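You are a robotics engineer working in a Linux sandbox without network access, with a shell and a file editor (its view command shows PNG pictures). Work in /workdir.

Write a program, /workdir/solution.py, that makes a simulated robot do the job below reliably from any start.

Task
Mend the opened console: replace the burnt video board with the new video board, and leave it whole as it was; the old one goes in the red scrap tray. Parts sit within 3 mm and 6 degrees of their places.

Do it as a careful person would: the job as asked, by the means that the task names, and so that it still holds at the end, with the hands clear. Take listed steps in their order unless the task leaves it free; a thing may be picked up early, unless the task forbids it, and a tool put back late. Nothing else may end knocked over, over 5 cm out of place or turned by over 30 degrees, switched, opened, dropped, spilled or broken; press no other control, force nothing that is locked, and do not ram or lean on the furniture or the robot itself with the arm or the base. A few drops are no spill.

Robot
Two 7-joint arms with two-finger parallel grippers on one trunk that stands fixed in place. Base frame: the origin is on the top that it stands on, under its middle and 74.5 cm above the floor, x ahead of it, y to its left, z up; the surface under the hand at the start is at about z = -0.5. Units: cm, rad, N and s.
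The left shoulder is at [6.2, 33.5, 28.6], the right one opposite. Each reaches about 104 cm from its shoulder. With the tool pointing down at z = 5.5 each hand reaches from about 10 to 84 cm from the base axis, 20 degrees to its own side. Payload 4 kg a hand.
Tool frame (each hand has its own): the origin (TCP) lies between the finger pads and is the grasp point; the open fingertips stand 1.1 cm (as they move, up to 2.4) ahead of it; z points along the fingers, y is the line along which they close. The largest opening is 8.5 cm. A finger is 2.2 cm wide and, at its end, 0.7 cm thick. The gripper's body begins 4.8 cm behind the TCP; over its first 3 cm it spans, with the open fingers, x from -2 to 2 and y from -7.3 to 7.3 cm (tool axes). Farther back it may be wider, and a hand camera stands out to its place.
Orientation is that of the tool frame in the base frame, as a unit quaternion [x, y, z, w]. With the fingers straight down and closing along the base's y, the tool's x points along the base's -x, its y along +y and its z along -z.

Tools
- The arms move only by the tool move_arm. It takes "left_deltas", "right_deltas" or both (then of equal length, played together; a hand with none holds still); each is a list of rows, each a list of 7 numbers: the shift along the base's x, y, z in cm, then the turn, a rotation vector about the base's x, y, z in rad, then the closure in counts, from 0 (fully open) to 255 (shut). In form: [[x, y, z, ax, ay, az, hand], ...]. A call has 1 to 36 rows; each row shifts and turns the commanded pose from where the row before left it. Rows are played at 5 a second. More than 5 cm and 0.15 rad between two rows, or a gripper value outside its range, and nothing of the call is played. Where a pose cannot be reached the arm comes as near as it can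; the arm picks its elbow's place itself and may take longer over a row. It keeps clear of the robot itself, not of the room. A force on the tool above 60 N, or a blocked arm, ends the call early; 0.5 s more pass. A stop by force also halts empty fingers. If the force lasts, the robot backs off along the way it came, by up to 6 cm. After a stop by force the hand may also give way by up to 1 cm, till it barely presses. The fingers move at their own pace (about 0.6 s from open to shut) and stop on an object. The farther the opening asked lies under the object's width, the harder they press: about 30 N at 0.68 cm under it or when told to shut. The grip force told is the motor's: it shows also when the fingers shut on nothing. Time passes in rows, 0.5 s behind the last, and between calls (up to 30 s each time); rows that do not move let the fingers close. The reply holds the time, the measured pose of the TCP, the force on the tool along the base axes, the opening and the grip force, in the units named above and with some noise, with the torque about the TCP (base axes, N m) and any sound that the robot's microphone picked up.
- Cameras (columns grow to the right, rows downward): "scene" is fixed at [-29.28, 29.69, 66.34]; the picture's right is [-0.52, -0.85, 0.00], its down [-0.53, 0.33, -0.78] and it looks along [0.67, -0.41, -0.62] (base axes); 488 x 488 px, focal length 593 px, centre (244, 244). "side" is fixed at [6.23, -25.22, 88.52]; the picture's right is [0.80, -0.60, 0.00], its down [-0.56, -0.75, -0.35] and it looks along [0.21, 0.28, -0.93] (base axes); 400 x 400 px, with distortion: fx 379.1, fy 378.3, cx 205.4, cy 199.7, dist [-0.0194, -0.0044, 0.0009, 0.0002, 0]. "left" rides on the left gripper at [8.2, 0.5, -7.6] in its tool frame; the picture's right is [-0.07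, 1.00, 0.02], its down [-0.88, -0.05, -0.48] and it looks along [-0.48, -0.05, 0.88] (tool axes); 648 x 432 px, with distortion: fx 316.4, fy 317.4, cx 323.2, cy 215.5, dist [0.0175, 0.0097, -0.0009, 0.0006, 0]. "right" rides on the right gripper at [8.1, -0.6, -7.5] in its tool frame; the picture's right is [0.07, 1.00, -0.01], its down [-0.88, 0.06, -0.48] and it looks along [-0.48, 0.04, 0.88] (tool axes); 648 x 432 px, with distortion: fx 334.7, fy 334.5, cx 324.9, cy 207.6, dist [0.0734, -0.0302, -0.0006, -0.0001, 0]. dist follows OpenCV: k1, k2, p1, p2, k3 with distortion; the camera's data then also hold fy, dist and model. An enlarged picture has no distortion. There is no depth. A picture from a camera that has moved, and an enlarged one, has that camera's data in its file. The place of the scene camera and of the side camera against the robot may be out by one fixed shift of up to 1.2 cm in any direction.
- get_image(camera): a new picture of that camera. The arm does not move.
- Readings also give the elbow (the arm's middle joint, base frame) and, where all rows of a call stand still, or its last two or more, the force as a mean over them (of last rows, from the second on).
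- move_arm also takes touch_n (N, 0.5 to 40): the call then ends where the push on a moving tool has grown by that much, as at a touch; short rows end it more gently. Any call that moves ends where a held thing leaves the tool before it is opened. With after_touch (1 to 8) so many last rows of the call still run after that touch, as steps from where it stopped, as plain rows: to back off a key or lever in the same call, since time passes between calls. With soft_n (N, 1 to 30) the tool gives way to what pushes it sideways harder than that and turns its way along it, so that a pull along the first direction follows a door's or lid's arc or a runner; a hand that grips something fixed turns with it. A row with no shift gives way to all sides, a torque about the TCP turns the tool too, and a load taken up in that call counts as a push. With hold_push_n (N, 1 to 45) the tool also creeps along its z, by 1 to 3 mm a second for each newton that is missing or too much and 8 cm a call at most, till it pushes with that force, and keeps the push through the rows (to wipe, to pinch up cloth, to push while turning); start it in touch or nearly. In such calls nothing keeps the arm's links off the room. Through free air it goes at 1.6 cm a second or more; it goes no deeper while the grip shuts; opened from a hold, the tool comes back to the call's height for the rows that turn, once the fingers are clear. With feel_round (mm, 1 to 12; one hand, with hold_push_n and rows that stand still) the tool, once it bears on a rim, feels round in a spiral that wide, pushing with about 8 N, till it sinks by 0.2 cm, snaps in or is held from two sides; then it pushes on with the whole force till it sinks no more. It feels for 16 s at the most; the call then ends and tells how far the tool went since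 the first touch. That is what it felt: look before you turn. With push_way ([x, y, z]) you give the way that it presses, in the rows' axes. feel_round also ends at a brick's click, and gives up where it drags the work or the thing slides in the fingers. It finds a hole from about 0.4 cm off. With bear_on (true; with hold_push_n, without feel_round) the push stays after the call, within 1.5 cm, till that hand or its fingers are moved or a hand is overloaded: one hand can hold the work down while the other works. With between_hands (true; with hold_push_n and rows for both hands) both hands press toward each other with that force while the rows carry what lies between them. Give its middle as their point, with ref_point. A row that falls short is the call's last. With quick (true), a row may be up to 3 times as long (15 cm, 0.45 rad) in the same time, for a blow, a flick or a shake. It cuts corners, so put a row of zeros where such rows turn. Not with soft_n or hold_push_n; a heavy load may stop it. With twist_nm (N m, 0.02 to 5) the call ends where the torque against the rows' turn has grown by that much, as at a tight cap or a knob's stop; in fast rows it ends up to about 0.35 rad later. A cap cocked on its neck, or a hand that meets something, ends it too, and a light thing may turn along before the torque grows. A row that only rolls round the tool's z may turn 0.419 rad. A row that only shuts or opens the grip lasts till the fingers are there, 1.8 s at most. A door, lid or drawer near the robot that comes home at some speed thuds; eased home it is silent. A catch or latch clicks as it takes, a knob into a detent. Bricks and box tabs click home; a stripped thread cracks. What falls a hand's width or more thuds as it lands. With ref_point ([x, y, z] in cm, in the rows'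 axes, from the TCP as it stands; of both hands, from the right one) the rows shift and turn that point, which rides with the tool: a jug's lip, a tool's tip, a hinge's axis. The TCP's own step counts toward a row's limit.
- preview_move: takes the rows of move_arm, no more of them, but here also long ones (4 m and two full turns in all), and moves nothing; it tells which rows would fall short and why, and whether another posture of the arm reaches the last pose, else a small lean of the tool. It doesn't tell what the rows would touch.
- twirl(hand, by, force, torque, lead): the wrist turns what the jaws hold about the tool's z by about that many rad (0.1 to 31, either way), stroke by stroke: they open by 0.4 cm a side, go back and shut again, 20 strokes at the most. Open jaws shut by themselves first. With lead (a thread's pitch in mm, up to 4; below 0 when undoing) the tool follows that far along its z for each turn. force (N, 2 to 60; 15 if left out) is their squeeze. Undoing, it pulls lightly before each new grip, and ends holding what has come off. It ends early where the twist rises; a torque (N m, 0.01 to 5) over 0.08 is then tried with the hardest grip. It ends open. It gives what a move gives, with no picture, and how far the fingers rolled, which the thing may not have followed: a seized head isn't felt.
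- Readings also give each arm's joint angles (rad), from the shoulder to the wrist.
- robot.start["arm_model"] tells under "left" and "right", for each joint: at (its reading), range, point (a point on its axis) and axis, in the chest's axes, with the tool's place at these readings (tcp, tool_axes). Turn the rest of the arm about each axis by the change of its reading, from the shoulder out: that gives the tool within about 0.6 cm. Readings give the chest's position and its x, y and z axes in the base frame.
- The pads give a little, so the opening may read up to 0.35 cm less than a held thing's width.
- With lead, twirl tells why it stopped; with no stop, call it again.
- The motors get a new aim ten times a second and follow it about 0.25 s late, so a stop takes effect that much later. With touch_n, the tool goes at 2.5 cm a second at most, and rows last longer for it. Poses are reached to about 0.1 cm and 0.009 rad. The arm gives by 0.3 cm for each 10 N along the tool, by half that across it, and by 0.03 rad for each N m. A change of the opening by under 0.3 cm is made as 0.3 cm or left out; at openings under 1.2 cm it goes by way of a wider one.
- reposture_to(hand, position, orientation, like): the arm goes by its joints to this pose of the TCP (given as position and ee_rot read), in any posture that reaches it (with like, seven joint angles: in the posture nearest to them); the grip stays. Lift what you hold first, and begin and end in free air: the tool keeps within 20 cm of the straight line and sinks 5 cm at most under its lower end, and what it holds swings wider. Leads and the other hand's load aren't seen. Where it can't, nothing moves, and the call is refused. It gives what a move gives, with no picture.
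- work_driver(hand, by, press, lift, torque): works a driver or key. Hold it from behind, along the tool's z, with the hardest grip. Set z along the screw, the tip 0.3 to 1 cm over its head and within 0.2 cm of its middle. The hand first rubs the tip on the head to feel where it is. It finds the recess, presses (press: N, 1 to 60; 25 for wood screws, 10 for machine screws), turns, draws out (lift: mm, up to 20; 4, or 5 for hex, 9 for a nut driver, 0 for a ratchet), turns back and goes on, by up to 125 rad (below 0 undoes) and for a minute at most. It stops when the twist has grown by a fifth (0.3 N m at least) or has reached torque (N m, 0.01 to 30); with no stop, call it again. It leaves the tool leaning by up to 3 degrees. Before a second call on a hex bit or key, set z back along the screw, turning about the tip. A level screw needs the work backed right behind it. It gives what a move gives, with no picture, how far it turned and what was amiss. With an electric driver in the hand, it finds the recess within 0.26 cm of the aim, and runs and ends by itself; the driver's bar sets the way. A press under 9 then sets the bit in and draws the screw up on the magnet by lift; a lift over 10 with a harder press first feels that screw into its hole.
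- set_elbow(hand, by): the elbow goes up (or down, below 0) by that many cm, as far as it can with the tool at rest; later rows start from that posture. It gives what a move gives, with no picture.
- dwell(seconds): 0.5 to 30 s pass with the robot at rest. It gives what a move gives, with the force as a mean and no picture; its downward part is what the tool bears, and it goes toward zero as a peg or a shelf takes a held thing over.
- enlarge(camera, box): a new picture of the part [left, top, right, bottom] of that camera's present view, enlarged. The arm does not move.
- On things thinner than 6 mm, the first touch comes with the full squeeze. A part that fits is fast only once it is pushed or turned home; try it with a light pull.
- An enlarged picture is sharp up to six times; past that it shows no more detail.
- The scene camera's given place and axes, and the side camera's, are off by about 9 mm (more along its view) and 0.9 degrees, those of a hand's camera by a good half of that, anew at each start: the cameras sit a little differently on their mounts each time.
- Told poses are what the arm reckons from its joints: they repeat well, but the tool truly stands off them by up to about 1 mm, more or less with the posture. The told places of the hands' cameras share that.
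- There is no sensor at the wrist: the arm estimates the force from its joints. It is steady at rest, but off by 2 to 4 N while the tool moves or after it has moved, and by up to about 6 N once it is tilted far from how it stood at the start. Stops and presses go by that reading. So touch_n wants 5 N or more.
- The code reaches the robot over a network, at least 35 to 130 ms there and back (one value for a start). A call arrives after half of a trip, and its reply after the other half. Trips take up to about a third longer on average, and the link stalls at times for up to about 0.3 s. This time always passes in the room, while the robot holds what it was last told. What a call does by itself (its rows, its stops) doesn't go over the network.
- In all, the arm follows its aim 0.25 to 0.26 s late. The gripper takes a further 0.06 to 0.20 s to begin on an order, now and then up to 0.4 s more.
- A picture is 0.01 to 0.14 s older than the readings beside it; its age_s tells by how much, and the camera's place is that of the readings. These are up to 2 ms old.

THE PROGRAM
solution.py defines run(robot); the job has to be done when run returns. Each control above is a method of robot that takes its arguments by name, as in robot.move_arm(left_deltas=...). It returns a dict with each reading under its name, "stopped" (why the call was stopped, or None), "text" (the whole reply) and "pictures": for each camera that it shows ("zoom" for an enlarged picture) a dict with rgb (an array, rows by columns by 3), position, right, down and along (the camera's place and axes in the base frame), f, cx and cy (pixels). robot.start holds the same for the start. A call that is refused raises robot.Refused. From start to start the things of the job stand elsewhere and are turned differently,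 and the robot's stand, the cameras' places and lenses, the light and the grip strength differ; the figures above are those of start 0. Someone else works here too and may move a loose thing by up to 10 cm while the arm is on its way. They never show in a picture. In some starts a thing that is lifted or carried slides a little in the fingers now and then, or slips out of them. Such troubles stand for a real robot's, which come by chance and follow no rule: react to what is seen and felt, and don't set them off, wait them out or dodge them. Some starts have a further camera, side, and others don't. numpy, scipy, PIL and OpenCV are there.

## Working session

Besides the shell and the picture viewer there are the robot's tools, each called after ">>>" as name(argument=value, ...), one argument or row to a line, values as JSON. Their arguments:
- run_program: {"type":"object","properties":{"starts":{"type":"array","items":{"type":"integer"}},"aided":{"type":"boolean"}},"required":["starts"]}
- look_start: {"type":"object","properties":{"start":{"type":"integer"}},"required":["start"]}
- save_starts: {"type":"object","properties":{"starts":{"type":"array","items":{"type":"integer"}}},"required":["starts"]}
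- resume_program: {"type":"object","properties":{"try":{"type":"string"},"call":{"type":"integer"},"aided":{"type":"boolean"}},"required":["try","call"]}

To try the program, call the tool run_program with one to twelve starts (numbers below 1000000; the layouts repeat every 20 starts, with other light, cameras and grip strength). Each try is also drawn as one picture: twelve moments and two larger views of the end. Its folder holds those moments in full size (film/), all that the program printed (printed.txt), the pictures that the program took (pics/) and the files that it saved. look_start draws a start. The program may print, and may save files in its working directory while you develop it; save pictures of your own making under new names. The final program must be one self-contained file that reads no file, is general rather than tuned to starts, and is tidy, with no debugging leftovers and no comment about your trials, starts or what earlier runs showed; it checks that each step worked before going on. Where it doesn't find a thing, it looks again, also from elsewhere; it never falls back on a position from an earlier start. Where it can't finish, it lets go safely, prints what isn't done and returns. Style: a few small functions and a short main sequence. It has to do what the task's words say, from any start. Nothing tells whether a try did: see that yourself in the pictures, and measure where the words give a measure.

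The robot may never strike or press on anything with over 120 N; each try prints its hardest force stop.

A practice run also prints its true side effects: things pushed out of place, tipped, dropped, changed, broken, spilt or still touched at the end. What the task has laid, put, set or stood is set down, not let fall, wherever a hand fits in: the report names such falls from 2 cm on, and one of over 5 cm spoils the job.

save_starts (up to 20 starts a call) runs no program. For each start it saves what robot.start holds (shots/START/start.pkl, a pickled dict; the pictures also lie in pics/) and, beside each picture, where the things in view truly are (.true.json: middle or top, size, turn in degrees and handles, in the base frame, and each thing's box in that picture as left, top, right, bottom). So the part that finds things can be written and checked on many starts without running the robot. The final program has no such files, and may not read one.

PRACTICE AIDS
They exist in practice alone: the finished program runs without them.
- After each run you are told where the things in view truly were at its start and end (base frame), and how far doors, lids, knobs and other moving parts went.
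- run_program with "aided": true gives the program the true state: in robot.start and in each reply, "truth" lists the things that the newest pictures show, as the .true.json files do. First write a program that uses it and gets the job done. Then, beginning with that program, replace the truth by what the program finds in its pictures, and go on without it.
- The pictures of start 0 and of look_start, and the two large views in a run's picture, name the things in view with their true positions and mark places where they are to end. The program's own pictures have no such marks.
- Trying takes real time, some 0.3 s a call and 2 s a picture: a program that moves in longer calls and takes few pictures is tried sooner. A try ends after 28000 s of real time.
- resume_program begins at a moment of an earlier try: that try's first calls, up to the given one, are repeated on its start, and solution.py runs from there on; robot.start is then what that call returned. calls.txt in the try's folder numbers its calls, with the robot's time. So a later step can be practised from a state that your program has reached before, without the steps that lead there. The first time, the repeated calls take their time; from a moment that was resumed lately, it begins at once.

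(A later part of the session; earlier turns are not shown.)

```bash
cd /workdir && sed -n 1,520p solution.py
```

```text
"""Replace the burnt video board of an opened console.

Lengths are in cm, poses are 4 x 4 matrices in the base frame. A part's frame lies in the middle
of its underside, with x along its length and the video port or window toward -y. The console's
frame is that of the seated shield can.
"""
import re
from contextlib import contextmanager, suppress
from itertools import product

import cv2
import numpy as np
from numpy.linalg import inv, norm
from scipy.optimize import least_squares
from scipy.spatial import ConvexHull, cKDTree
from scipy.spatial.transform import Rotation

UP = np.array([0.0, 0.0, 1.0])


class Trouble(Exception):
    """A step did not work out."""


class NotFound(Trouble):
    """A thing, or a way to it, is not where it was looked for."""


# ---------------------------------------------------------------- poses

def frame(position=(0, 0, 0), rotvec=(0, 0, 0)):
    pose = np.eye(4)
    pose[:3, :3] = cv2.Rodrigues(np.array(rotvec, float))[0]
    pose[:3, 3] = position
    return pose


def shift(x=0.0, y=0.0, z=0.0):
    return frame((x, y, z))


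def turn(x=0.0, y=0.0, z=0.0):
    return frame(rotvec=(x, y, z))


def place(pose, points):
    return np.asarray(points, float) @ pose[:3, :3].T + pose[:3, 3]


def unit(vectors):
    return vectors / (norm(vectors, axis=-1, keepdims=True) + 1e-12)


def heading(pose):
    return np.arctan2(pose[1, 0], pose[0, 0])


def level(position, yaw):
    return frame(position, (0, 0, yaw))


def raised(pose, height):
    """The pose, lifted to that height if it is lower."""
    return shift(z=max(0.0, height - pose[2, 3])) @ pose


def tilt(pose):
    return np.arccos(np.clip(pose[2, 2], -1, 1))


def difference(start, end):
    """Shift and rotation vector that lead from one pose to another."""
    rotation = Rotation.from_matrix(end[:3, :3] @ start[:3, :3].T)
    return end[:3, 3] - start[:3, 3], rotation.as_rotvec()


def close(one, other, cm, rad):
    way, rotvec = difference(one, other)
    return norm(way) <= cm and norm(rotvec) <= rad


def circle(count):
    return np.linspace(-np.pi, np.pi, count, endpoint=False)


def square_grid(pose, cells, cell):
    """Points of the pose's x-y plane, so many cells to each side of its origin."""
    x, y = np.meshgrid(*[np.arange(-cells, cells + 1) * cell] * 2)
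    return place(pose, np.stack([x, y, 0 * x], -1))


# ---------------------------------------------------------------- shapes

class Shape:
    """A thing made of boxes (colour, x range, y range, z range, edge radius) and level circles.

    A box whose radius is None is only a patch of colour.
    """

    def __init__(self, boxes, circles=(), scale=1.0):
        self.boxes, self.circles, self.scale = boxes, circles, scale
        self.colours = [box[0] for box in boxes]
        self.low, self.high = scale * np.array([box[1:4] for box in boxes]).transpose(2, 0, 1)
        self.middle = (self.low.min(0) + self.high.max(0)) / 2
        self.radius = norm(self.high.max(0) - self.middle)
        self.corners = np.array([corner for low, high in zip(self.low, self.high)
                                 for corner in product(*zip(low, high))])

    def scaled(self, scale):
        return Shape(self.boxes, self.circles, scale)

    def resting(self, attitude, spot):
        """The pose in which the thing, so turned, lies on a level top with its middle over spot."""
        rotation = attitude[:3, :3]
        pose = attitude.copy()
        pose[:3, 3] = spot - rotation @ self.middle
        pose[2, 3] = spot[2] - (self.corners @ rotation[2]).min()
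        return pose

    def covers(self, pose, points, rim=0.0):
        """Which of the boxes lie under or over each point, give or take a rim."""
        points = place(inv(pose), points)[..., None, :2]
        return np.maximum(self.low[:, :2] - points, points - self.high[:, :2]).max(-1) < rim

    def distance(self, pose, points):
        points = place(inv(pose), points)[..., None, :]
        return norm(points - np.clip(points, self.low, self.high), axis=-1).min(-1)

    def first_hit(self, pose, eye, points):
        """For rays from the eye to the points: the box met first (-1: none), and at what share."""
        back = inv(pose)
        start = place(back, eye)
        rate = (1 / (place(back, points) - start + 1e-9)).T
        first, index = np.full(rate.shape[1:], np.inf), np.full(rate.shape[1:], -1)
        for number, (low, high) in enumerate(zip(self.low - start, self.high - start)):
            slabs = [(r * a, r * b) for r, a, b in zip(rate, low, high)]
            enter = np.maximum.reduce([np.minimum(*slab) for slab in slabs])
            leave = np.minimum.reduce([np.maximum(*slab) for slab in slabs])
            met = (enter < leave) & (leave > 0) & (enter < first)
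            first[met], index[met] = enter[met], number
        return index.T, first.T

    def edges(self, eye, spacing=0.09):
        """Points and tangents of the edges that face an eye, all in the thing's own frame."""
        points, tangents = [], []
        for box, low, high in zip(self.boxes, self.low, self.high):
            if box[4] is None:
                continue
            radius = box[4] * self.scale
            ends = np.array([low + radius, high - radius])
            for axis, i, j in product(range(3), (0, 1), (0, 1)):
                a, b = (axis + 1) % 3, (axis + 2) % 3
                outward = np.zeros(3)
                outward[[a, b]] = 2 * i - 1, 2 * j - 1
                along = np.arange(ends[0, axis] + spacing, ends[1, axis] - spacing / 2, spacing)
                line = np.zeros((len(along), 3))
                line[:, axis], line[:, a], line[:, b] = along, ends[i, a], ends[j, b]
                seen = [(eye[a] - ends[i, a]) * outward[a], (eye[b] - ends[j, b]) * outward[b]]
                if max(seen) > 0:
                    side = unit(np.cross(np.eye(3)[axis], eye - line))
                    side *= np.sign(side @ outward)[:, None]
                    points.append(line + radius * (unit(outward) if min(seen) > 0 else side))
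                    tangents.append(np.tile(np.eye(3)[axis], (len(line), 1)))
        ring = np.c_[np.cos(circle(28)), np.sin(circle(28)), np.zeros(28)]
        for *middle, radius in self.scale * np.reshape(self.circles, (-1, 4)):
            points.append(middle + radius * ring)
            tangents.append(np.cross(UP, ring))
        return np.concatenate(points), np.concatenate(tangents)


def video_board(card_colour, block_colour, *patches):
    return Shape([(card_colour, (-2.2, 2.2), (-1.5, 1.5), (0, 0.16), 0),
                  (block_colour, (-1.6, 1.6), (-0.21, 1.2), (0.15, 1.34), 0.08),
                  ("grey", (-0.82, 0.82), (-1.5, -0.54), (0.16, 0.85), 0), *patches],
                 circles=list(product((-1.7, 1.7), [-0.8], (0, 0.16), [0.21])))


NEW_BOARD = video_board("blue", "cream")
BURNT_BOARD = video_board("charred", "grey",
                          ("blotched", (-1.4, 1.4), (-0.1, 1.1), (1.3, 1.341), None),
                          ("blue", (-2.2, 2.2), (-1.5, 1.5), (-0.001, 0), None))
CAN = Shape([("grey", (-2.7, 2.7), (-2.1, 2.1), (0, 2.1), 0.08),
             ("mottled", (-2.7, 2.7), (-2.1, 2.1), (-0.001, 0), None),
             ("grey", (-2.3, 2.3), (-1.7, 1.7), (-0.002, 0), None)])
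CAN_VENTS = np.array([(0.6 * i, 0.6 * j, 2.1) for j in range(-2, 3) for i in range(-3, 4)])
SOCKET = Shape([("grey", (-2, 2), (-1.3, 1.3), (0, 0.28), 0.03),
                ("grey", (-1.34, 1.34), (0.21, 0.82), (0.28, 0.285), 0)],
               circles=[(-1.7, -0.8, 0.98, 0.095), (1.7, -0.8, 0.98, 0.095)])
CONSOLE = Shape([("green", (-17.1, 7.1), (-2.7, 14.5), (-0.1, 0.0), 0),
                 ("grey", (-17.5, 7.5), (-3.1, 14.9), (-1.7, -0.05), 0),
                 *[("grey", (x, x + 0.3), (-3.1, 14.9), (0, 0.6), 0) for x in (-17.5, 7.2)],
                 *[("grey", (-17.5, 7.5), (y, y + 0.3), (0, 0.6), 0) for y in (-3.1, 14.6)],
                 ("grey", (-16.2, -7.0), (-1.8, 8.2), (0, 0.3), 0),
                 ("grey", (-13.4, -9.8), (0.7, 5.7), (0, 1.3), 0),
                 ("grey", (-16.3, -5.7), (10.0, 13.8), (0, 2.6), 0),
                 ("yellow", (-13.6, -8.4), (10.6, 13.1), (2.5, 2.65), 0),
                 ("grey", (0.0, 5.0), (7.8, 12.8), (0, 3.2), 0),
                 ("grey", (-2.4, 2.4), (-1.8, 1.8), (0, 1.65), 0)])
TRAY = Shape([("red", (-5.5, 5.5), (-4.5, 4.5), (0, 0.5), 0),
              *[("red", (x, x + 0.4), (-4.5, 4.5), (0, 2.4), 0) for x in (-5.5, 5.1)],
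              *[("red", (-5.5, 5.5), (y, y + 0.4), (0, 2.4), 0) for y in (-4.5, 4.1)]])
SOCKET_TOP = 0.3
CASE_DEPTH = 1.7


# ---------------------------------------------------------------- pictures

def ramp(values, zero, one):
    return np.clip((values - zero) / (one - zero), 0, 1)


def likeness(rgb):
    """How much each pixel looks like each named colour, from 0 to 1."""
    r, g, b = np.log(np.float32(rgb) + 8).transpose(2, 0, 1)
    cool, bluish, light = g - r, b - g, g - np.median(g)
    plain = ramp(abs(cool), 0.25, 0.13)
    mottled = ramp(cv2.blur(abs(g - cv2.blur(g, (3, 3))), (5, 5)), 0.04, 0.08)
    grey = plain * ramp(abs(bluish + 0.05), 0.35, 0.2)
    cream = plain * ramp(abs(bluish + 0.2), 0.3, 0.15) * ramp(light, -0.9, -0.4)
    pale = np.maximum(cream, grey * ramp(light, -0.2, 0.2))
    green = 0.4 * ramp(cool, 0, 0.1) + 0.6 * ramp(cool, 0.1, 0.3) * ramp(bluish, -0.1, -0.25)
    blue = ramp(bluish - 0.25 * cool, 0.04, 0.2) * ramp(cool, -0.3, -0.15)
    red = ramp(cool, -0.35, -0.55) * ramp(bluish - cool, 0, 0.15)
    brown = ramp(cool, -0.08, -0.2) * ramp(bluish - 0.5 * cool, 0.05, -0.05) * (1 - red)
    return {
        "mat": ramp(cool, 0.12, 0.2) * ramp(abs(bluish), 0.28, 0.2),
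        "green": np.maximum(green, 0.4 * pale),  # glare turns a circuit board pale
        "blue": np.maximum(blue, 0.4 * pale),
        "yellow": ramp(bluish, -0.65, -0.9) * ramp(abs(cool + 0.1), 0.35, 0.25),
        "charred": np.maximum.reduce([brown, blue, 0.8 * grey]) * (0.3 + 0.7 * mottled),
        "blotched": np.maximum(brown, 0.5 * grey) * mottled,
        "red": red, "grey": grey, "cream": cream, "pale": pale, "mottled": mottled,
    }


class Picture:
    """A picture freed of distortion, with the pose of its camera."""

    def __init__(self, data):
        self.rgb = np.ascontiguousarray(data["rgb"], np.uint8)
        self.focal = np.array([data["f"], data.get("fy", data["f"])])
        self.centre = np.array([data["cx"], data["cy"]]) - 0.5
        axes = Rotation.from_matrix(np.c_[data["right"], data["down"], data["along"]])
        self.pose = frame(data["position"], axes.as_rotvec())
        self.screens = []
        self.gains = np.ones(3)
        if data.get("dist") is not None:
            lens = np.r_[np.c_[np.diag(self.focal), self.centre], [UP]]
            self.rgb = cv2.undistort(self.rgb, lens, np.array(data["dist"], float))

    @property
    def eye(self):
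        return self.pose[:3, 3]

    def project(self, points):
        seen = place(inv(self.pose), points)
        return seen[..., :2] / np.maximum(seen[..., 2:], 0.01) * self.focal + self.centre

    def pixels_per_cm(self, point):
        return self.focal[0] / max(place(inv(self.pose), point)[2], 1.0)

    def sample(self, pixels, blur=0.6):
        smooth = cv2.GaussianBlur(self.rgb.astype(np.float32), (0, 0), blur)
        return cv2.remap(smooth, pixels.astype(np.float32), None, cv2.INTER_LINEAR,
                         borderMode=cv2.BORDER_REPLICATE)

    def shows(self, points):
        """Which points lie within the picture and not behind the fingers or their load."""
        pixels = self.project(points)
        shown = ((pixels > 3) & (pixels < np.array(self.rgb.shape[1::-1]) - 4)).all(-1)
        for shape, pose in self.screens:
            shown &= shape.first_hit(pose, self.eye, points)[1] > 1
        return shown

    def colours_at(self, grid):
        """Colour likeness at a grid of points, and which are in view and not blacked out."""
        cell = norm(grid[0, 1] - grid[0, 0]) * self.pixels_per_cm(grid.mean((0, 1)))
        rgb = self.sample(self.project(grid), np.clip(cell / 3, 0.5, 3))
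        return likeness(np.minimum(rgb * self.gains, 255)), self.shows(grid) & rgb.any(-1)


# ---------------------------------------------------------------- finding things

class Mat:
    """The job mat as far as it has been seen. The things of the job lie on it."""
    colour = np.array([0.65, 1.0, 0.96])

    def __init__(self, pictures):
        self.height = 0.0
        self.outline = np.zeros((0, 2))
        for picture in pictures:
            self.extend(picture)

    def extend(self, picture, cell=0.5):
        """Add what a picture shows of the mat, and set that camera's white balance by it."""
        grid = square_grid(shift(40, 0, self.height), 130, cell)
        colours, shown = picture.colours_at(grid)
        mask = ((colours["mat"] > 0.5) & shown).astype(np.uint8)
        mask = cv2.morphologyEx(mask, cv2.MORPH_OPEN, np.ones((5, 5)))
        count, labels = cv2.connectedComponents(mask)
        for patch in (grid[labels == label, :2] for label in range(1, count)):
            joined = self.holds(patch).sum() * cell ** 2 > 20
            if joined or (not picture.screens and len(patch) * cell ** 2 > 200):
                points = np.concatenate([self.outline, patch])
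                self.outline = points[ConvexHull(points).vertices]
        bare = (mask > 0) & self.holds(grid)
        if bare.sum() * cell ** 2 > 100:
            gains = self.colour / (np.median(picture.sample(picture.project(grid))[bare], 0) + 1)
            picture.gains[:] = gains / gains.min()

    def holds(self, points, rim=0.0):
        if not len(self.outline):
            return np.zeros(points.shape[:-1], bool)
        sides = ConvexHull(self.outline).equations
        return (points[..., :2] @ sides[:, :2].T + sides[:, 2]).max(-1) < rim

    @property
    def middle(self):
        return np.r_[(self.outline.min(0) + self.outline.max(0)) / 2, self.height]

    def spots(self, spacing):
        grid = square_grid(frame(self.middle), int(45 / spacing), spacing)
        return grid[self.holds(grid)]


def match_colours(shape, picture, spot, reach, attitudes, allowed=None):
    """Slide the thing, in each attitude, round a spot: (score, pose) pairs, the best first."""
    cells = 24
    cell = 1.1 * shape.radius / cells
    slide = int(reach / cell) + 1
    grid = square_grid(frame(spot + UP * (shape.middle[2] - shape.low[:, 2].min())),
                       cells + slide, cell)
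    colours, shown = picture.colours_at(grid)
    counted = shown & allowed(grid) if allowed else shown
    votes = {name: np.float32((2 * colours[name] - 0.8) * counted) for name in shape.colours}
    if "cream" in votes:  # a pale thing has to stand out, or paper and glare would pass for it
        votes["around"] = np.float32(-0.5 * colours["pale"] * shown)
    footprint = np.prod(np.ptp(shape.corners, axis=0)[:2]) / cell ** 2
    found = []
    for attitude in attitudes:
        pose = shape.resting(attitude, spot)
        boxes = shape.first_hit(pose, picture.eye, grid[slide:-slide, slide:-slide])[0]
        names = np.array(shape.colours + ["around"])[boxes]
        scores = sum(cv2.matchTemplate(vote, np.float32(names == name), cv2.TM_CCORR)
                     for name, vote in votes.items())
        for _ in range(3):
            _, best, _, where = cv2.minMaxLoc(scores)
            found.append((best / footprint, shift(*cell * np.subtract(where, slide)) @ pose))
            cv2.circle(scores, where, cells, -footprint, cv2.FILLED)
    return sorted(found, key=lambda pair: -pair[0])


def nearest_edges(shape, picture, pose, reach):
    """Visible edge points of the thing, their normals in the picture and the edges found there."""
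    points, tangents = shape.edges(place(inv(pose), picture.eye))
    world = place(pose, points)
    buried = (1 - shape.first_hit(pose, picture.eye, world)[1]) * norm(world - picture.eye, axis=1)
    seen = picture.shows(world) & (buried < 0.12)
    points, tangents = points[seen], tangents[seen]
    if len(points) < 30:
        raise NotFound("too little of the part is in view")
    pixels = picture.project(world[seen])
    along = unit(picture.project(place(pose, points + 0.01 * tangents)) - pixels)
    normals = along[:, ::-1] * (1, -1)
    density = picture.pixels_per_cm(pose[:3, 3])
    steps = np.arange(-int(reach * density) - 3, int(reach * density) + 4)
    across = pixels[:, None] + steps[:, None] * normals[:, None]
    strips = np.concatenate([across + k * 0.02 * density * along[:, None] for k in (-1, 0, 1)])
    profile = np.log(picture.sample(strips, 0.8) + 40).reshape(3, *across.shape[:2], 3).mean(0)
    slope = norm(profile[:, 2:] - profile[:, :-2], axis=2)
    before, here, after = slope[:, :-2], slope[:, 1:-1], slope[:, 2:]
    steps = steps[2:-2]
    merit = np.sqrt(here) * np.exp(-(steps / (reach * density)) ** 2)
    best = np.arange(len(points)), (merit * (here >= before) * (here >= after)).argmax(1)
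    bend = np.maximum(2 * here[best] - before[best] - after[best], 1e-6)
    offsets = steps[best[1]] + np.clip((after[best] - before[best]) / bend / 2, -1, 1)
    return points, normals / density, pixels + offsets[:, None] * normals, here[best] > 0.07


def fit_edges(shape, picture, guess, reach, free_axes):
    """Fit the thing's edges to the picture: (share of the edges that agree, pose).

    The guess may be off by reach and turned about its free axes, such as "xz". Edges have to agree
    in all directions, so that mere parallel lines do not pass for the thing.
    """
    play = np.array([1, 1, 1] + [0.3 if axis in free_axes else 0.002 for axis in "xyz"])
    change = np.zeros(6)

    def posed(values):
        return guess @ frame(values[:3], values[3:])

    for span in np.geomspace(reach, 0.05, 7):
        points, normals, targets, clear = nearest_edges(shape, picture, posed(change), span)

        def gaps(values):
            return ((picture.project(place(posed(values), points)) - targets) * normals).sum(1)

        slopes = 1e4 * np.array([gaps(change + step) - gaps(change) for step in np.eye(6) / 1e4]).T
        stiffness = np.diag((2 * span / play) ** 2)
        for _ in range(4):
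            gap = gaps(change)
            weighted = slopes.T * clear / (1 + (3 * gap / span) ** 2)
            change -= np.linalg.solve(weighted @ slopes + stiffness,
                                      weighted @ gap + stiffness @ change)
    agreeing = normals[clear & (abs(gaps(change)) < 0.025)]
    all_round = np.trace(np.linalg.pinv(normals.T @ normals) @ agreeing.T @ agreeing) / 2
    return min(len(agreeing) / len(normals), all_round), posed(change)


def dark_spots(picture, size):
    """Middles of the round dark spots that are about that many pixels wide."""
    grey = cv2.GaussianBlur(picture.rgb.mean(2).astype(np.float32), (0, 0), max(0.6, size / 10))
    window = np.ones((int(size * 1.5) | 1,) * 2, np.uint8)
    ground = cv2.morphologyEx(grey, cv2.MORPH_CLOSE, window)
    dark = (ground - grey) / (ground + 8)
    mask = (dark > 0.12) & (dark > 0.5 * cv2.dilate(dark, window))
    _, _, stats, middles = cv2.connectedComponentsWithStats(mask.astype(np.uint8))
    wide, tall, area = stats[:, 2:].T
    return middles[(area > 0.2 * size ** 2) & (area > 0.5 * wide * tall)
                   & (np.maximum(wide, tall) < 1.8 * size)]


def find_vents(picture, near):
    """The grid of vents on the can's top: (points of CAN_VENTS, their pixels), or None."""
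    spots = dark_spots(picture, 0.2 * picture.pixels_per_cm(near))
    if len(spots) < 32:
        return None
    tree, grid = cKDTree(spots), np.round(CAN_VENTS[:, :2] / 0.6)
    for middle, neighbours in zip(spots, tree.query(spots, 10)[1]):
        for a, b in product(spots[neighbours[1:]] - middle, repeat=2):
            if a[1] * b[0] - a[0] * b[1] < 0.7 * norm(a) * norm(b):
                continue
            expected = middle + grid @ (a, b)
            for ring, needed in ((1, 8), (2, 21), (3, 32)):
                gaps, index = tree.query(expected)
                used = (gaps < 0.25 * min(norm(a), norm(b))) & (abs(grid).max(1) <= ring)
                if used.sum() < needed:
                    break
                warp = cv2.findHomography(grid[used], spots[index[used]])[0]
                expected = cv2.perspectiveTransform(grid[None], warp)[0]
            else:
                return CAN_VENTS[used], spots[index[used]]
    return None


def vents_like(picture, guess):
    """The vents, numbered the way round that is nearest to the guessed pose of the can."""
    found = find_vents(picture, place(guess, CAN_VENTS.mean(0)))
    if found is None:
        raise NotFound("the shield can is not where it was expected")
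    points, pixels = found
    expected = picture.project(place(guess, points))
    if ((expected - expected.mean(0)) * pixels).sum() < 0:
        points = points * (-1, -1, 1)
    return points, pixels


def fit_vents(picture, guess, scale):
    """The pose of the can from one picture."""
    points, pixels = vents_like(picture, guess)

    def gaps(v):
        vents = place(guess @ frame(v[:3], v[3:]), points * scale)
        return (picture.project(vents) - pixels).ravel()

    fit = least_squares(gaps, np.zeros(6))
    return guess @ frame(fit.x[:3], fit.x[3:])


def fit_camera(views, guess):
    """From several views of the level can: the camera's error on its mount, can pose and scale."""
    def gaps(v):
        error, can = frame(v[:3], v[3:6]), level(v[6:9], v[9])
        result = [v[:3] / 3, v[3:6] / 0.05]
        for picture, points, pixels in views:
            as_told = picture.pose @ inv(error) @ inv(picture.pose) @ can
            gap = picture.project(place(as_told, points * v[10])) - pixels
            result.append((gap - 0.97 * gap.mean(0)).ravel())  # a whole view shares the arm's error
        return np.concatenate(result)

    fit = least_squares(gaps, np.r_[np.zeros(6), guess[:3, 3], heading(guess), 1.0])
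    if np.std(fit.fun) > 0.3 or norm(fit.x[:3]) > 4:
        raise Trouble("the views of the shield can disagree")
    return frame(fit.x[:3], fit.x[3:6]), level(fit.x[6:9], fit.x[9]), fit.x[10]


# ---------------------------------------------------------------- the things of the job

HEADINGS = [turn(z=angle) for angle in circle(36)]
LANDINGS = [(turn(), 0), (turn(), 1.4), (turn(x=np.pi), 0), (turn(y=0.8), 0), (turn(y=-0.8), 0),
            (turn(), 2.8), (turn(x=np.pi), 1.4), (turn(x=-np.pi / 2), 0), (turn(x=np.pi / 2), 0)]
LEANS = (0, -0.3, 0.3, -0.6, 0.6)
SWINGS = [turn(x=x) for x in LEANS]
TILTS = [turn(z=z) @ turn(y=y) @ swing for z in (-0.2, 0, 0.2) for y in LEANS for swing in SWINGS]
DOWN = turn(x=np.pi)
HOVER = shift(z=-3.5)
SEARCH = 5.0


def fingertip(opening):
    """How far the fingertips stand ahead of the TCP."""
    return np.sqrt(5.75 ** 2 - (opening / 2 - 0.55) ** 2) - 3.3


class Thing:
    """A thing and the pose in which it was last seen."""
    least_likeness = 0.3

    def __init__(self, name, shape):
        self.name, self.shape, self.pose = name, shape, None
        self.fallen = False

    @property
    def middle(self):
        return place(self.pose, self.shape.middle)

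    def spot(self, hand, ground, allowed=None):
        """Find the thing by its colours, near a point of the ground.

        If it fell, it may lie on any face, propped up or on top of something.
```

```bash
cd /workdir && sed -n 520,1010p solution.py
```

```text
        If it fell, it may lie on any face, propped up or on top of something.
        """
        picture, lookalikes = hand.zoom(self, ground, self.shape.radius + SEARCH), []
        for face, rise in LANDINGS if self.fallen else LANDINGS[:1]:
            turns, tried = [yaw @ face for yaw in HEADINGS], list(lookalikes)
            matches = match_colours(self.shape, picture, ground + rise * UP, SEARCH, turns, allowed)
            for score, pose in matches:
                if score < self.least_likeness or len(tried) > 3:
                    break
                self.pose = pose
                pixel = picture.project(self.middle)
                if all(norm(pixel - old) > 2 * picture.pixels_per_cm(ground) for old in tried):
                    tried.append(pixel)
                    with suppress(NotFound):
                        if self.confirm(hand):
                            return
                        lookalikes.append(pixel)
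        raise NotFound(f"the {self.name} is not where it was expected")

    def confirm(self, hand):
        """Whether this really is the thing. A large one is told by its colours alone."""
        return True


class Part(Thing):
    """A thing that sits in the console's seat, so high over the main board."""

    def __init__(self, name, shape, seat_height):
        super().__init__(name, shape)
        self.seat_height = seat_height
        self.hemmed_in = False

    @property
    def quarters(self):
        """By how many quarter turns about its length the part has tipped over, from -2 to 1."""
        return round(np.arctan2(self.pose[2, 1], self.pose[2, 2]) / (np.pi / 2) + 2) % 4 - 2

    @property
    def face(self):
        return turn(x=self.quarters * np.pi / 2)

    @property
    def top(self):
        """The middle of the uppermost face, in the part's own frame."""
        box = self.shape.high[:, 2].argmax()
        return np.r_[(self.shape.low + self.shape.high)[box, :2] / 2, self.shape.high[box, 2]]

    def seat(self, console):
        return console @ shift(z=self.seat_height * self.shape.scale)

    def guesses(self, picture, held):
        """Starts for the edge fit: first as if little had changed, then by the colours."""
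        steady, loose = ("", "x") if held else ("z", "xyz")
        yield self.pose, 0.12, steady
        yield self.pose, 0.3, steady
        yield self.pose, 0.25, loose
        for x, y in [] if held else product((-0.3, 0.3), repeat=2):
            yield self.pose @ shift(x, y), 0.25, steady
        ground = np.r_[self.middle[:2], place(self.pose, self.shape.corners)[:, 2].min()]
        for way_round in [self.pose] if held else [self.pose, turn(z=np.pi) @ self.pose]:
            attitudes = [way_round @ lean for lean in (SWINGS if held else TILTS)]
            for _, pose in match_colours(self.shape, picture, ground, 1.5, attitudes)[:5]:
                yield pose, 0.25, loose
                yield frame(unit(picture.eye - pose[:3, 3])) @ pose, 0.25, loose

    def measure(self, hand):
        """Bring the pose up to date with a close look. A new tilt has to fit clearly better."""
        picture = hand.zoom(self, self.middle, self.shape.radius + 0.3)
        fits = []
        for guess, reach, free_axes in self.guesses(picture, hand.load is self):
            share, pose = fit_edges(self.shape, picture, guess, reach, free_axes)
            fits.append((share - 0.1 * ("x" in free_axes), pose))
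            if fits[-1][0] > 0.75:
                break
        share, pose = max(fits, key=lambda fit: fit[0])
        if share < (0.65 if self.quarters else 0.5):
            raise NotFound(f"the {self.name} is not where it was expected")
        self.pose = pose

    def confirm(self, hand):
        self.measure(hand)
        return True


class Board(Part):
    """A video board. It is held by the ends of its block."""
    length, grip_point, leeway = 3.2, (0, 0.65, 0.54), 1.0
    least_likeness = 0.2

    def confirm(self, hand):
        """The edges have to fit, and only the burnt board's block is mottled on top."""
        self.measure(hand)
        top = square_grid(self.pose @ frame(self.top), 8, 0.13)[5:-5]
        colours, _ = hand.zoom(self, self.middle, self.shape.radius).colours_at(top)
        mottled = colours["mottled"].mean() > 0.5
        return self.quarters != 0 or mottled == ("blotched" in self.shape.colours)


class Can(Part):
    """The shield can. It is held by its ends and, while upright, told by its vents."""
    length, grip_point, leeway = 5.4, (0, 0, 0.95), 1.4

    def spot(self, hand, ground, allowed=None):
        """Both ends look alike, so the can is taken to lie the way round that it last did."""
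        guess = level(ground, heading(self.pose))
        with suppress(NotFound):
            self.pose = fit_vents(hand.zoom(self, ground + UP, SEARCH + 2), guess, self.shape.scale)
            if abs(self.pose[2, 3] - ground[2]) < 3.5:  # else it is the can shown on the leaflet
                return
        super().spot(hand, ground, allowed)
        if self.pose[:3, 0] @ guess[:3, 0] < 0:
            self.pose = self.pose @ turn(z=np.pi)

    def measure(self, hand):
        if self.quarters:
            super().measure(hand)
        else:
            self.pose = fit_vents(hand.zoom(self, self.middle, 3.5), self.pose, self.shape.scale)


def pinch(point, span, yaw, lean=0.0, slide=0.0):
    """The pose of the tool whose fingertips close on a span about a point."""
    return level(point, yaw) @ turn(y=lean) @ shift(slide, 0, fingertip(span)) @ DOWN


def grips(part):
    """The two proper poses of the tool on a part: camera on the side of the port, and opposite."""
    scale = part.shape.scale
    return [pinch(scale * np.array(part.grip_point), scale * part.length, yaw)
            for yaw in (-np.pi / 2, np.pi / 2)]


def makeshift_grips(part):
    """(pose of the tool, span) pairs that pinch a part along or across, as it lies."""
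    corners = place(part.face, part.shape.corners)
    floor = corners[:, 2].max() - 0.7 * part.top[2]
    rim = corners[corners[:, 2] > floor, :2]
    middle = np.r_[(rim.min(0) + rim.max(0)) / 2, floor]
    ways = zip(circle(4), np.ptp(rim, axis=0)[[1, 0, 1, 0]])
    return [(inv(part.face) @ pinch(middle, span, yaw, lean, slide), span)
            for slide, lean, (yaw, span) in product((0, -0.7, 0.7), LEANS[:3], ways)]


# ---------------------------------------------------------------- arms

UPPER_ARM, FOREARM, HAND_LENGTH = 42.08, 31.43, 30.95
HAND_BALLS = np.array([(0, 4.3, -6, 2.7), (0, -4.3, -6, 2.7), (0, 0, -9, 4.2), (0, 0, -14, 4.6),
                       (0, 0, -20, 4.6), (0, 0, -26, 5), (8.7, 0, -8.7, 2.6), (5.5, 2.5, -16.5, 3),
                       (5.5, -2.5, -16.5, 3), (-4.5, 0, -12, 2.5)])
STAND_BALLS = np.array([(0, 0, 6, 9)] + [(6, y, z, 7) for y in (-33, 33) for z in (4, 14, 24)])
AMPLE_ROOM = 4.0
SIDEWAYS_STIFFNESS = 50.0
TOUCH = 6
SHUT = 255


def gap(balls, others):
    """The least distance between two sets of balls (x, y, z, radius)."""
    return (norm(balls[:, None, :3] - others[:, :3], axis=2) - balls[:, 3:] - others[:, 3]).min()


def finger_balls(pose, opening):
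    """Balls that cover the fingers, which grow thicker toward the hand."""
    middles = [(x, side * (opening / 2 + max(0.35, back / 2 - 0.5)), fingertip(opening) - back)
               for x in (-0.75, 0, 0.75) for side in (-1, 1) for back in np.arange(0.35, 4, 0.6)]
    return np.c_[place(pose, middles), np.full(len(middles), 0.35)]


def choose(options, room):
    """The option that leaves the most room."""
    rooms = [room(option) for option in options]
    if max(rooms, default=-np.inf) < -3:
        raise NotFound("there is no safe way to get there")
    return options[np.argmax(rooms)]


class Arm:
    """The geometry of one arm, always with its elbow up."""

    def __init__(self, start, side, mat):
        self.mat = mat
        self.mirror = 1 if side == "left" else -1
        model = start["arm_model"][side]
        self.shoulder = np.array(model["point"][0]) * (1, 1, 0) + start["chest position"]
        self.wrist_limits = np.minimum(np.array(model["range"])[4:, 1], (1.7, np.pi, np.pi))
        self.walls = None

    def bound_room(self):
        """Free room is a funnel over the mat, as steep as the leaflet, and up to the shoulder."""
        ring = np.c_[np.cos(circle(12)), np.sin(circle(12))]
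        foot = np.r_[self.mat.outline, self.mat.outline - 8 * unit(self.mat.middle[:2])]
        top = np.r_[(foot[:, None] + 10 * ring).reshape(-1, 2), self.shoulder[:2] + 10 * ring]
        layers = (foot, -2), (top, 25), (top, 99)
        self.walls = ConvexHull([(x, y, z) for layer, z in layers for x, y in layer]).equations

    def bearing(self, point):
        return np.arctan2(point[1] - self.shoulder[1], point[0] - self.shoulder[0])

    def stretch(self, pose):
        return norm(place(pose, -HAND_LENGTH * UP) - self.shoulder)

    def posture(self, pose):
        """The joint angles for a pose of the tool, and balls that cover the arm in it."""
        wrist, stretch = place(pose, -HAND_LENGTH * UP), self.stretch(pose)
        bend = np.arccos(np.clip((stretch ** 2 - UPPER_ARM ** 2 - FOREARM ** 2)
                                 / (2 * UPPER_ARM * FOREARM), -1, 1))
        pitch = (np.arccos((wrist - self.shoulder)[2] / stretch)
                 - np.arctan2(FOREARM * np.sin(bend), UPPER_ARM + FOREARM * np.cos(bend)))
        upper = level(self.shoulder, self.bearing(wrist)) @ turn(y=pitch)
        rest = inv(upper @ turn(y=bend)) @ pose @ turn(z=np.pi)
        angles = np.array([-self.bearing(wrist), pitch, 0, bend, np.arctan2(rest[1, 2], rest[0, 2]),
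                           tilt(rest), np.arctan2(rest[2, 1], -rest[2, 0])])
        angles[::2] *= self.mirror
        elbow = place(upper, UPPER_ARM * UP)
        links = np.r_[np.linspace(self.shoulder, elbow, 7)[3:-1], np.linspace(elbow, wrist, 6)]
        return angles, np.r_[np.c_[links, np.full(len(links), 5.0)],
                             np.c_[place(pose, HAND_BALLS[:, :3]), HAND_BALLS[:, 3]]]

    def balls(self, poses):
        return np.concatenate([self.posture(pose)[1] for pose in poses])

    def room(self, poses):
        """How many cm the arm keeps from the walls, the stand and its limits in all these poses."""
        room = AMPLE_ROOM
        for pose in poses:
            angles, balls = self.posture(pose)
            beyond_walls = balls[:, :3] @ self.walls[:, :3].T + self.walls[:, 3] + balls[:, 3:]
            room = min(room, 3 * (self.stretch(pose) - 27), 3 * (71.3 - self.stretch(pose)),
                       15 * (self.wrist_limits - abs(angles[4:])).min() - 5, 20 * angles[5] - 4,
                       gap(balls, STAND_BALLS) + 1, -beyond_walls.max())
        return room

    def roll(self, pose):
        return -self.mirror * self.posture(pose)[0][6]

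    def over(self, position, roll):
        """The tool pointing down with the wrist so rolled. It leans only where reach demands."""
        for lean in sorted(np.linspace(-0.6, 0.6, 25), key=abs):
            pose = level(position, self.bearing(position)) @ turn(y=lean) @ turn(z=roll) @ DOWN
            if 28.4 < self.stretch(pose) < 70:
                break
        return pose

    def route(self, start, end):
        """Poses along the straight way, with the wrist turning where there is most room."""
        way = end[:3, 3] - start[:3, 3]
        shares = np.linspace(0, 1, int(norm(way) / 10) + 2)
        first, last = np.clip([self.roll(start), self.roll(end)], -2.9, 2.9)
        return max(([self.over(start[:3, 3] + share * way, first + share ** delay * (last - first))
                     for share in shares] for delay in (1, 0.1, 10)), key=self.room)


class Hand(Arm):
    """One arm with its gripper and camera."""

    def __init__(self, robot, side, mat):
        super().__init__(robot.start, side, mat)
        self.robot, self.side = robot, side
        self.other = None
        self.closure = 0
        self.load, self.grip, self.span = None, None, None
        self.latched = False
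        self.setbacks = []
        self.note(robot.start)
        self.camera = Picture(robot.start["pictures"][side])
        self.camera.pose = self.told_mount = inv(self.pose) @ self.camera.pose

    def note(self, reply):
        rotvec = Rotation.from_quat(reply[self.side + "_ee_rot"]).as_rotvec()
        self.note_pose(frame(reply[self.side + "_position"], rotvec))
        self.width = reply[self.side + "_width"]
        self.force = np.array(reply[self.side + "_force"])
        for sound in re.findall("snap|click|pop", str(reply.get("heard"))):
            self.latched = sound != "pop"

    def note_pose(self, pose):
        self.pose = pose
        if self.load:
            self.load.pose = pose @ inv(self.grip)

    def check_load(self):
        """Notice a load that has left the fingers or tipped over between them."""
        part = self.load
        if part and abs(self.width - self.span) > 0.5:
            self.load = part if self.width > 0.5 else None
            self.span, part.fallen = self.width, True
            raise Trouble(f"the {part.name} has slipped")

    def act(self, control, **arguments):
        """Run a control of the robot, take in its readings and tell whether it was stopped."""
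        reply = control(**arguments)
        for hand in (self, self.other):
            hand.note(reply)
        self.check_load()
        if reply["stopped"] and not {"touch_n", "feel_round"} & set(arguments):
            raise Trouble(f"a move was stopped: {reply['stopped']}")
        return bool(reply["stopped"])

    def move(self, target, step=3.0, rest=1, **options):
        """Go straight to a pose and tell whether a touch ended the move."""
        way, rotvec = difference(self.pose, target)
        count = min(int(max(norm(way) / step, norm(rotvec) / 0.1)) + 1, 36 - rest)
        rows = [[*(np.r_[way, rotvec] / count).tolist(), self.closure]] * count
        rows += [[0] * 6 + [self.closure]] * rest
        return self.act(self.robot.move_arm, **{self.side + "_deltas": rows}, **options)

    def glide(self, target):
        """Go to a nearby pose by the joints, which keeps the elbow up."""
        start, (way, rotvec) = self.pose, difference(self.pose, target)
        count = int(max(norm(way) / 12, tilt(inv(start) @ target) / 0.35)) + 1
        if close(start, target, 0.2, 0.03):
            return
        for share in np.arange(1, count + 1) / count:
            pose = frame(start[:3, 3] + share * way, share * rotvec) @ frame(-start[:3, 3]) @ start
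            self.act(self.robot.reposture_to, hand=self.side, position=pose[:3, 3].tolist(),
                     orientation=Rotation.from_matrix(pose[:3, :3]).as_quat().tolist(),
                     like=self.posture(pose)[0].tolist())

    def lift_elbow(self, height):
        self.act(self.robot.set_elbow, hand=self.side, by=height)

    def strain(self, way):
        """Pull (1) or push (-1) harder and harder until something gives, then ease off."""
        start, slack, asked = self.pose, self.force, np.zeros(3)
        while (self.latched == (way > 0) and abs(self.force[2]) < 44 and abs(asked[2]) < 3.5
               and abs(self.pose[2, 3] - start[2, 3]) < 0.4):
            step = 0.3 * way * UP + (self.force - slack) * (1, 1, 0) / SIDEWAYS_STIFFNESS
            self.move(frame(step) @ self.pose, step=0.1)
            asked += step
        self.move(frame((self.pose - start)[:3, 3] - asked) @ self.pose, step=0.3)

    def lift(self, height, **options):
        return self.move(shift(z=height) @ self.pose, **options)

    def open(self, width=8.5):
        closure = float(SHUT * (1 - min(width, 8.5) / 8.5))
        if closure != self.closure:
            self.closure = closure
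            self.move(self.pose, rest=3)

    def travel(self, target, height=None, crowded=False):
        """Go up to a height, over to the target and down; the other hand steps aside first."""
        height = self.mat.height + 11 if height is None else height
        height = max(height, self.pose[2, 3], target[2, 3])
        route = self.route(raised(self.pose, height), raised(target, height)) + [target]
        if not crowded:
            self.other.step_aside(self.balls([self.pose] + route))
        for pose in route:
            self.glide(pose)
        self.move(target)

    def step_aside(self, swept):
        if self.load or gap(self.balls([self.pose]), swept) > 3:
            return
        places = [self.over(spot + height * UP, roll) for spot in self.mat.spots(7)
                  for height in (14, 24) for roll in (-2.2, -1.1, 0, 1.1, 2.2)]
        self.travel(choose(places, lambda pose: (
            min(self.room([pose]), gap(self.balls([pose]), swept) / 2 - 3) - self.effort(pose))),
            crowded=True)

    def effort(self, pose):
        way, roll = norm((pose - self.pose)[:3, 3]), self.roll(pose) - self.roll(self.pose)
        return 0.01 * way + 0.2 * abs(roll)

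    def misgivings(self, poses):
        """Poses in which a step went wrong count against a plan, so the next try differs."""
        return 1.5 * sum(any(close(pose, old, 5, 0.25) for pose in poses) for old in self.setbacks)

    def viewpoint(self, point, distance, yaw, pitch=0.0):
        """The pose from which the camera looks straight at a point."""
        aim = place(self.told_mount, distance * UP)
        return level(point, yaw) @ turn(y=-pitch) @ DOWN @ frame(-aim)

    def picture(self, data, subject=None):
        """A picture of this hand's camera, knowing what the fingers and their load hide."""
        picture = Picture(data)
        self.note_pose(picture.pose @ inv(self.told_mount))
        picture.pose, picture.gains = self.pose @ self.camera.pose, self.camera.gains
        half = self.width / 2
        fingers = Shape([("grey", (-1.2, 1.2), sides, (-4, fingertip(self.width) + 0.1), 0)
                         for sides in ((half - 0.05, half + 1), (-half - 1, 0.05 - half))]
                        + [("grey", (-2, 2), (-7.3, 7.3), (-9, -2), 0)])
        picture.screens = [(fingers, self.pose)]
        if self.load and self.load is not subject:
            picture.screens.append((self.load.shape, self.load.pose))
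        return picture

    def look(self):
        return self.picture(self.robot.get_image(camera=self.side)["pictures"][self.side])

    def zoom(self, subject, point, radius):
        """An enlarged picture of what lies within a radius of a point."""
        point = place(inv(self.pose), point)
        size = np.array(self.camera.rgb.shape[1::-1])
        half = size * np.clip(radius * self.camera.pixels_per_cm(point) / size[1], 1 / 12, 1 / 2)
        middle = np.clip(self.camera.project(point), half, size - half)
        box = np.r_[middle - half, middle + half].astype(int).tolist()
        reply = self.robot.enlarge(camera=self.side, box=box)
        return self.picture(reply["pictures"]["zoom"], subject)

    def grasp(self, part, grip, span):
        self.open(0)
        self.load, self.grip, self.span = part, grip, self.width
        if abs(self.width - span) > 0.5:
            part.fallen = True
            self.release()
            raise Trouble(f"the {part.name} is not between the fingers")

    def look_at_load(self):
        """See how the load really sits in the fingers."""
        self.check_load()
        self.load.measure(self)
        self.grip = inv(self.load.pose) @ self.pose

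    def release(self):
        part, self.load = self.load, None
        self.open(self.width + part.leeway)
        self.move(self.pose @ shift(z=-3), step=1.0)


# ---------------------------------------------------------------- the bench

class Bench:
    """The two hands and what is known of the things."""

    def __init__(self, robot):
        self.robot = robot
        pictures = robot.start["pictures"]
        self.fixed_cameras = [name for name in ("scene", "side") if name in pictures]
        self.mat = Mat([Picture(pictures[name]) for name in self.fixed_cameras])
        self.hands = left, right = Hand(robot, "left", self.mat), Hand(robot, "right", self.mat)
        left.other, right.other = right, left
        for hand in self.hands:
            self.mat.extend(hand.picture(pictures[hand.side]))
        self.console = Thing("console", CONSOLE)
        self.tray = Thing("scrap tray", TRAY)
        self.socket = Part("socket", SOCKET, 0)
        self.burnt = Board("burnt board", BURNT_BOARD, SOCKET_TOP)
        self.new = Board("new board", NEW_BOARD, SOCKET_TOP)
        self.can = Can("shield can", CAN, 0)
        self.seated = [self.socket, self.burnt, self.can]

    def overviews(self):
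        """New pictures of all cameras, those of the fixed ones with the arms blacked out."""
        for camera in self.fixed_cameras:
            picture = Picture(self.robot.get_image(camera=camera)["pictures"][camera])
            for *middle, radius in np.concatenate([hand.balls([hand.pose]) for hand in self.hands]):
                cv2.circle(picture.rgb, picture.project(middle).astype(int).tolist(),
                           int(radius * picture.pixels_per_cm(middle)), (0, 0, 0), cv2.FILLED)
            yield self.learn_mat(picture)
        for hand in self.hands:
            yield self.learn_mat(hand.look())

    def learn_mat(self, picture):
        self.mat.extend(picture)
        if not len(self.mat.outline):
            raise Trouble("the job mat is not in view")
        for hand in self.hands:
            hand.bound_room()
        return picture

    def in_console(self, points):
        return self.console.shape.covers(self.console.pose, points).any(-1)

    def ground(self, thing, point):
        """Where a thing would stand under a point: on the mat or, a part, on the main board."""
        inside = isinstance(thing, Part) and self.in_console(point)
        return np.r_[point[:2], self.console.pose[2, 3] if inside else self.mat.height]

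    def may_lie(self, thing, points):
        """Which points are on the mat (or, after a fall, beside it) and free of other parts."""
        free = self.mat.holds(points, 7 * thing.fallen)
        for part in (self.can, self.burnt, self.new):
            if isinstance(thing, Part) and part is not thing and part.pose is not None:
                free &= norm(points - part.middle, axis=-1) > part.shape.radius
        return free & ~self.in_console(points) if thing is self.can else free

    def clearance(self, balls):
        return min((thing.shape.distance(thing.pose, balls[:, :3]) - balls[:, 3]).min()
                   for thing in (self.console, self.tray) if thing.pose is not None)

    def hidden(self, hand, pose, point):
        """How many square cm round a point the console hides from a hand in that pose."""
        shape, console = self.console.shape, self.console.pose
        if console is None:
            return 0
        eye, near = place(pose, hand.camera.eye), square_grid(frame(point), 2, 1.0)
        outside = near[shape.distance(console, near) > 0]
        return np.sum(shape.first_hit(console, eye, outside)[1] < 1)

    def room(self, hand, poses, opening):
```

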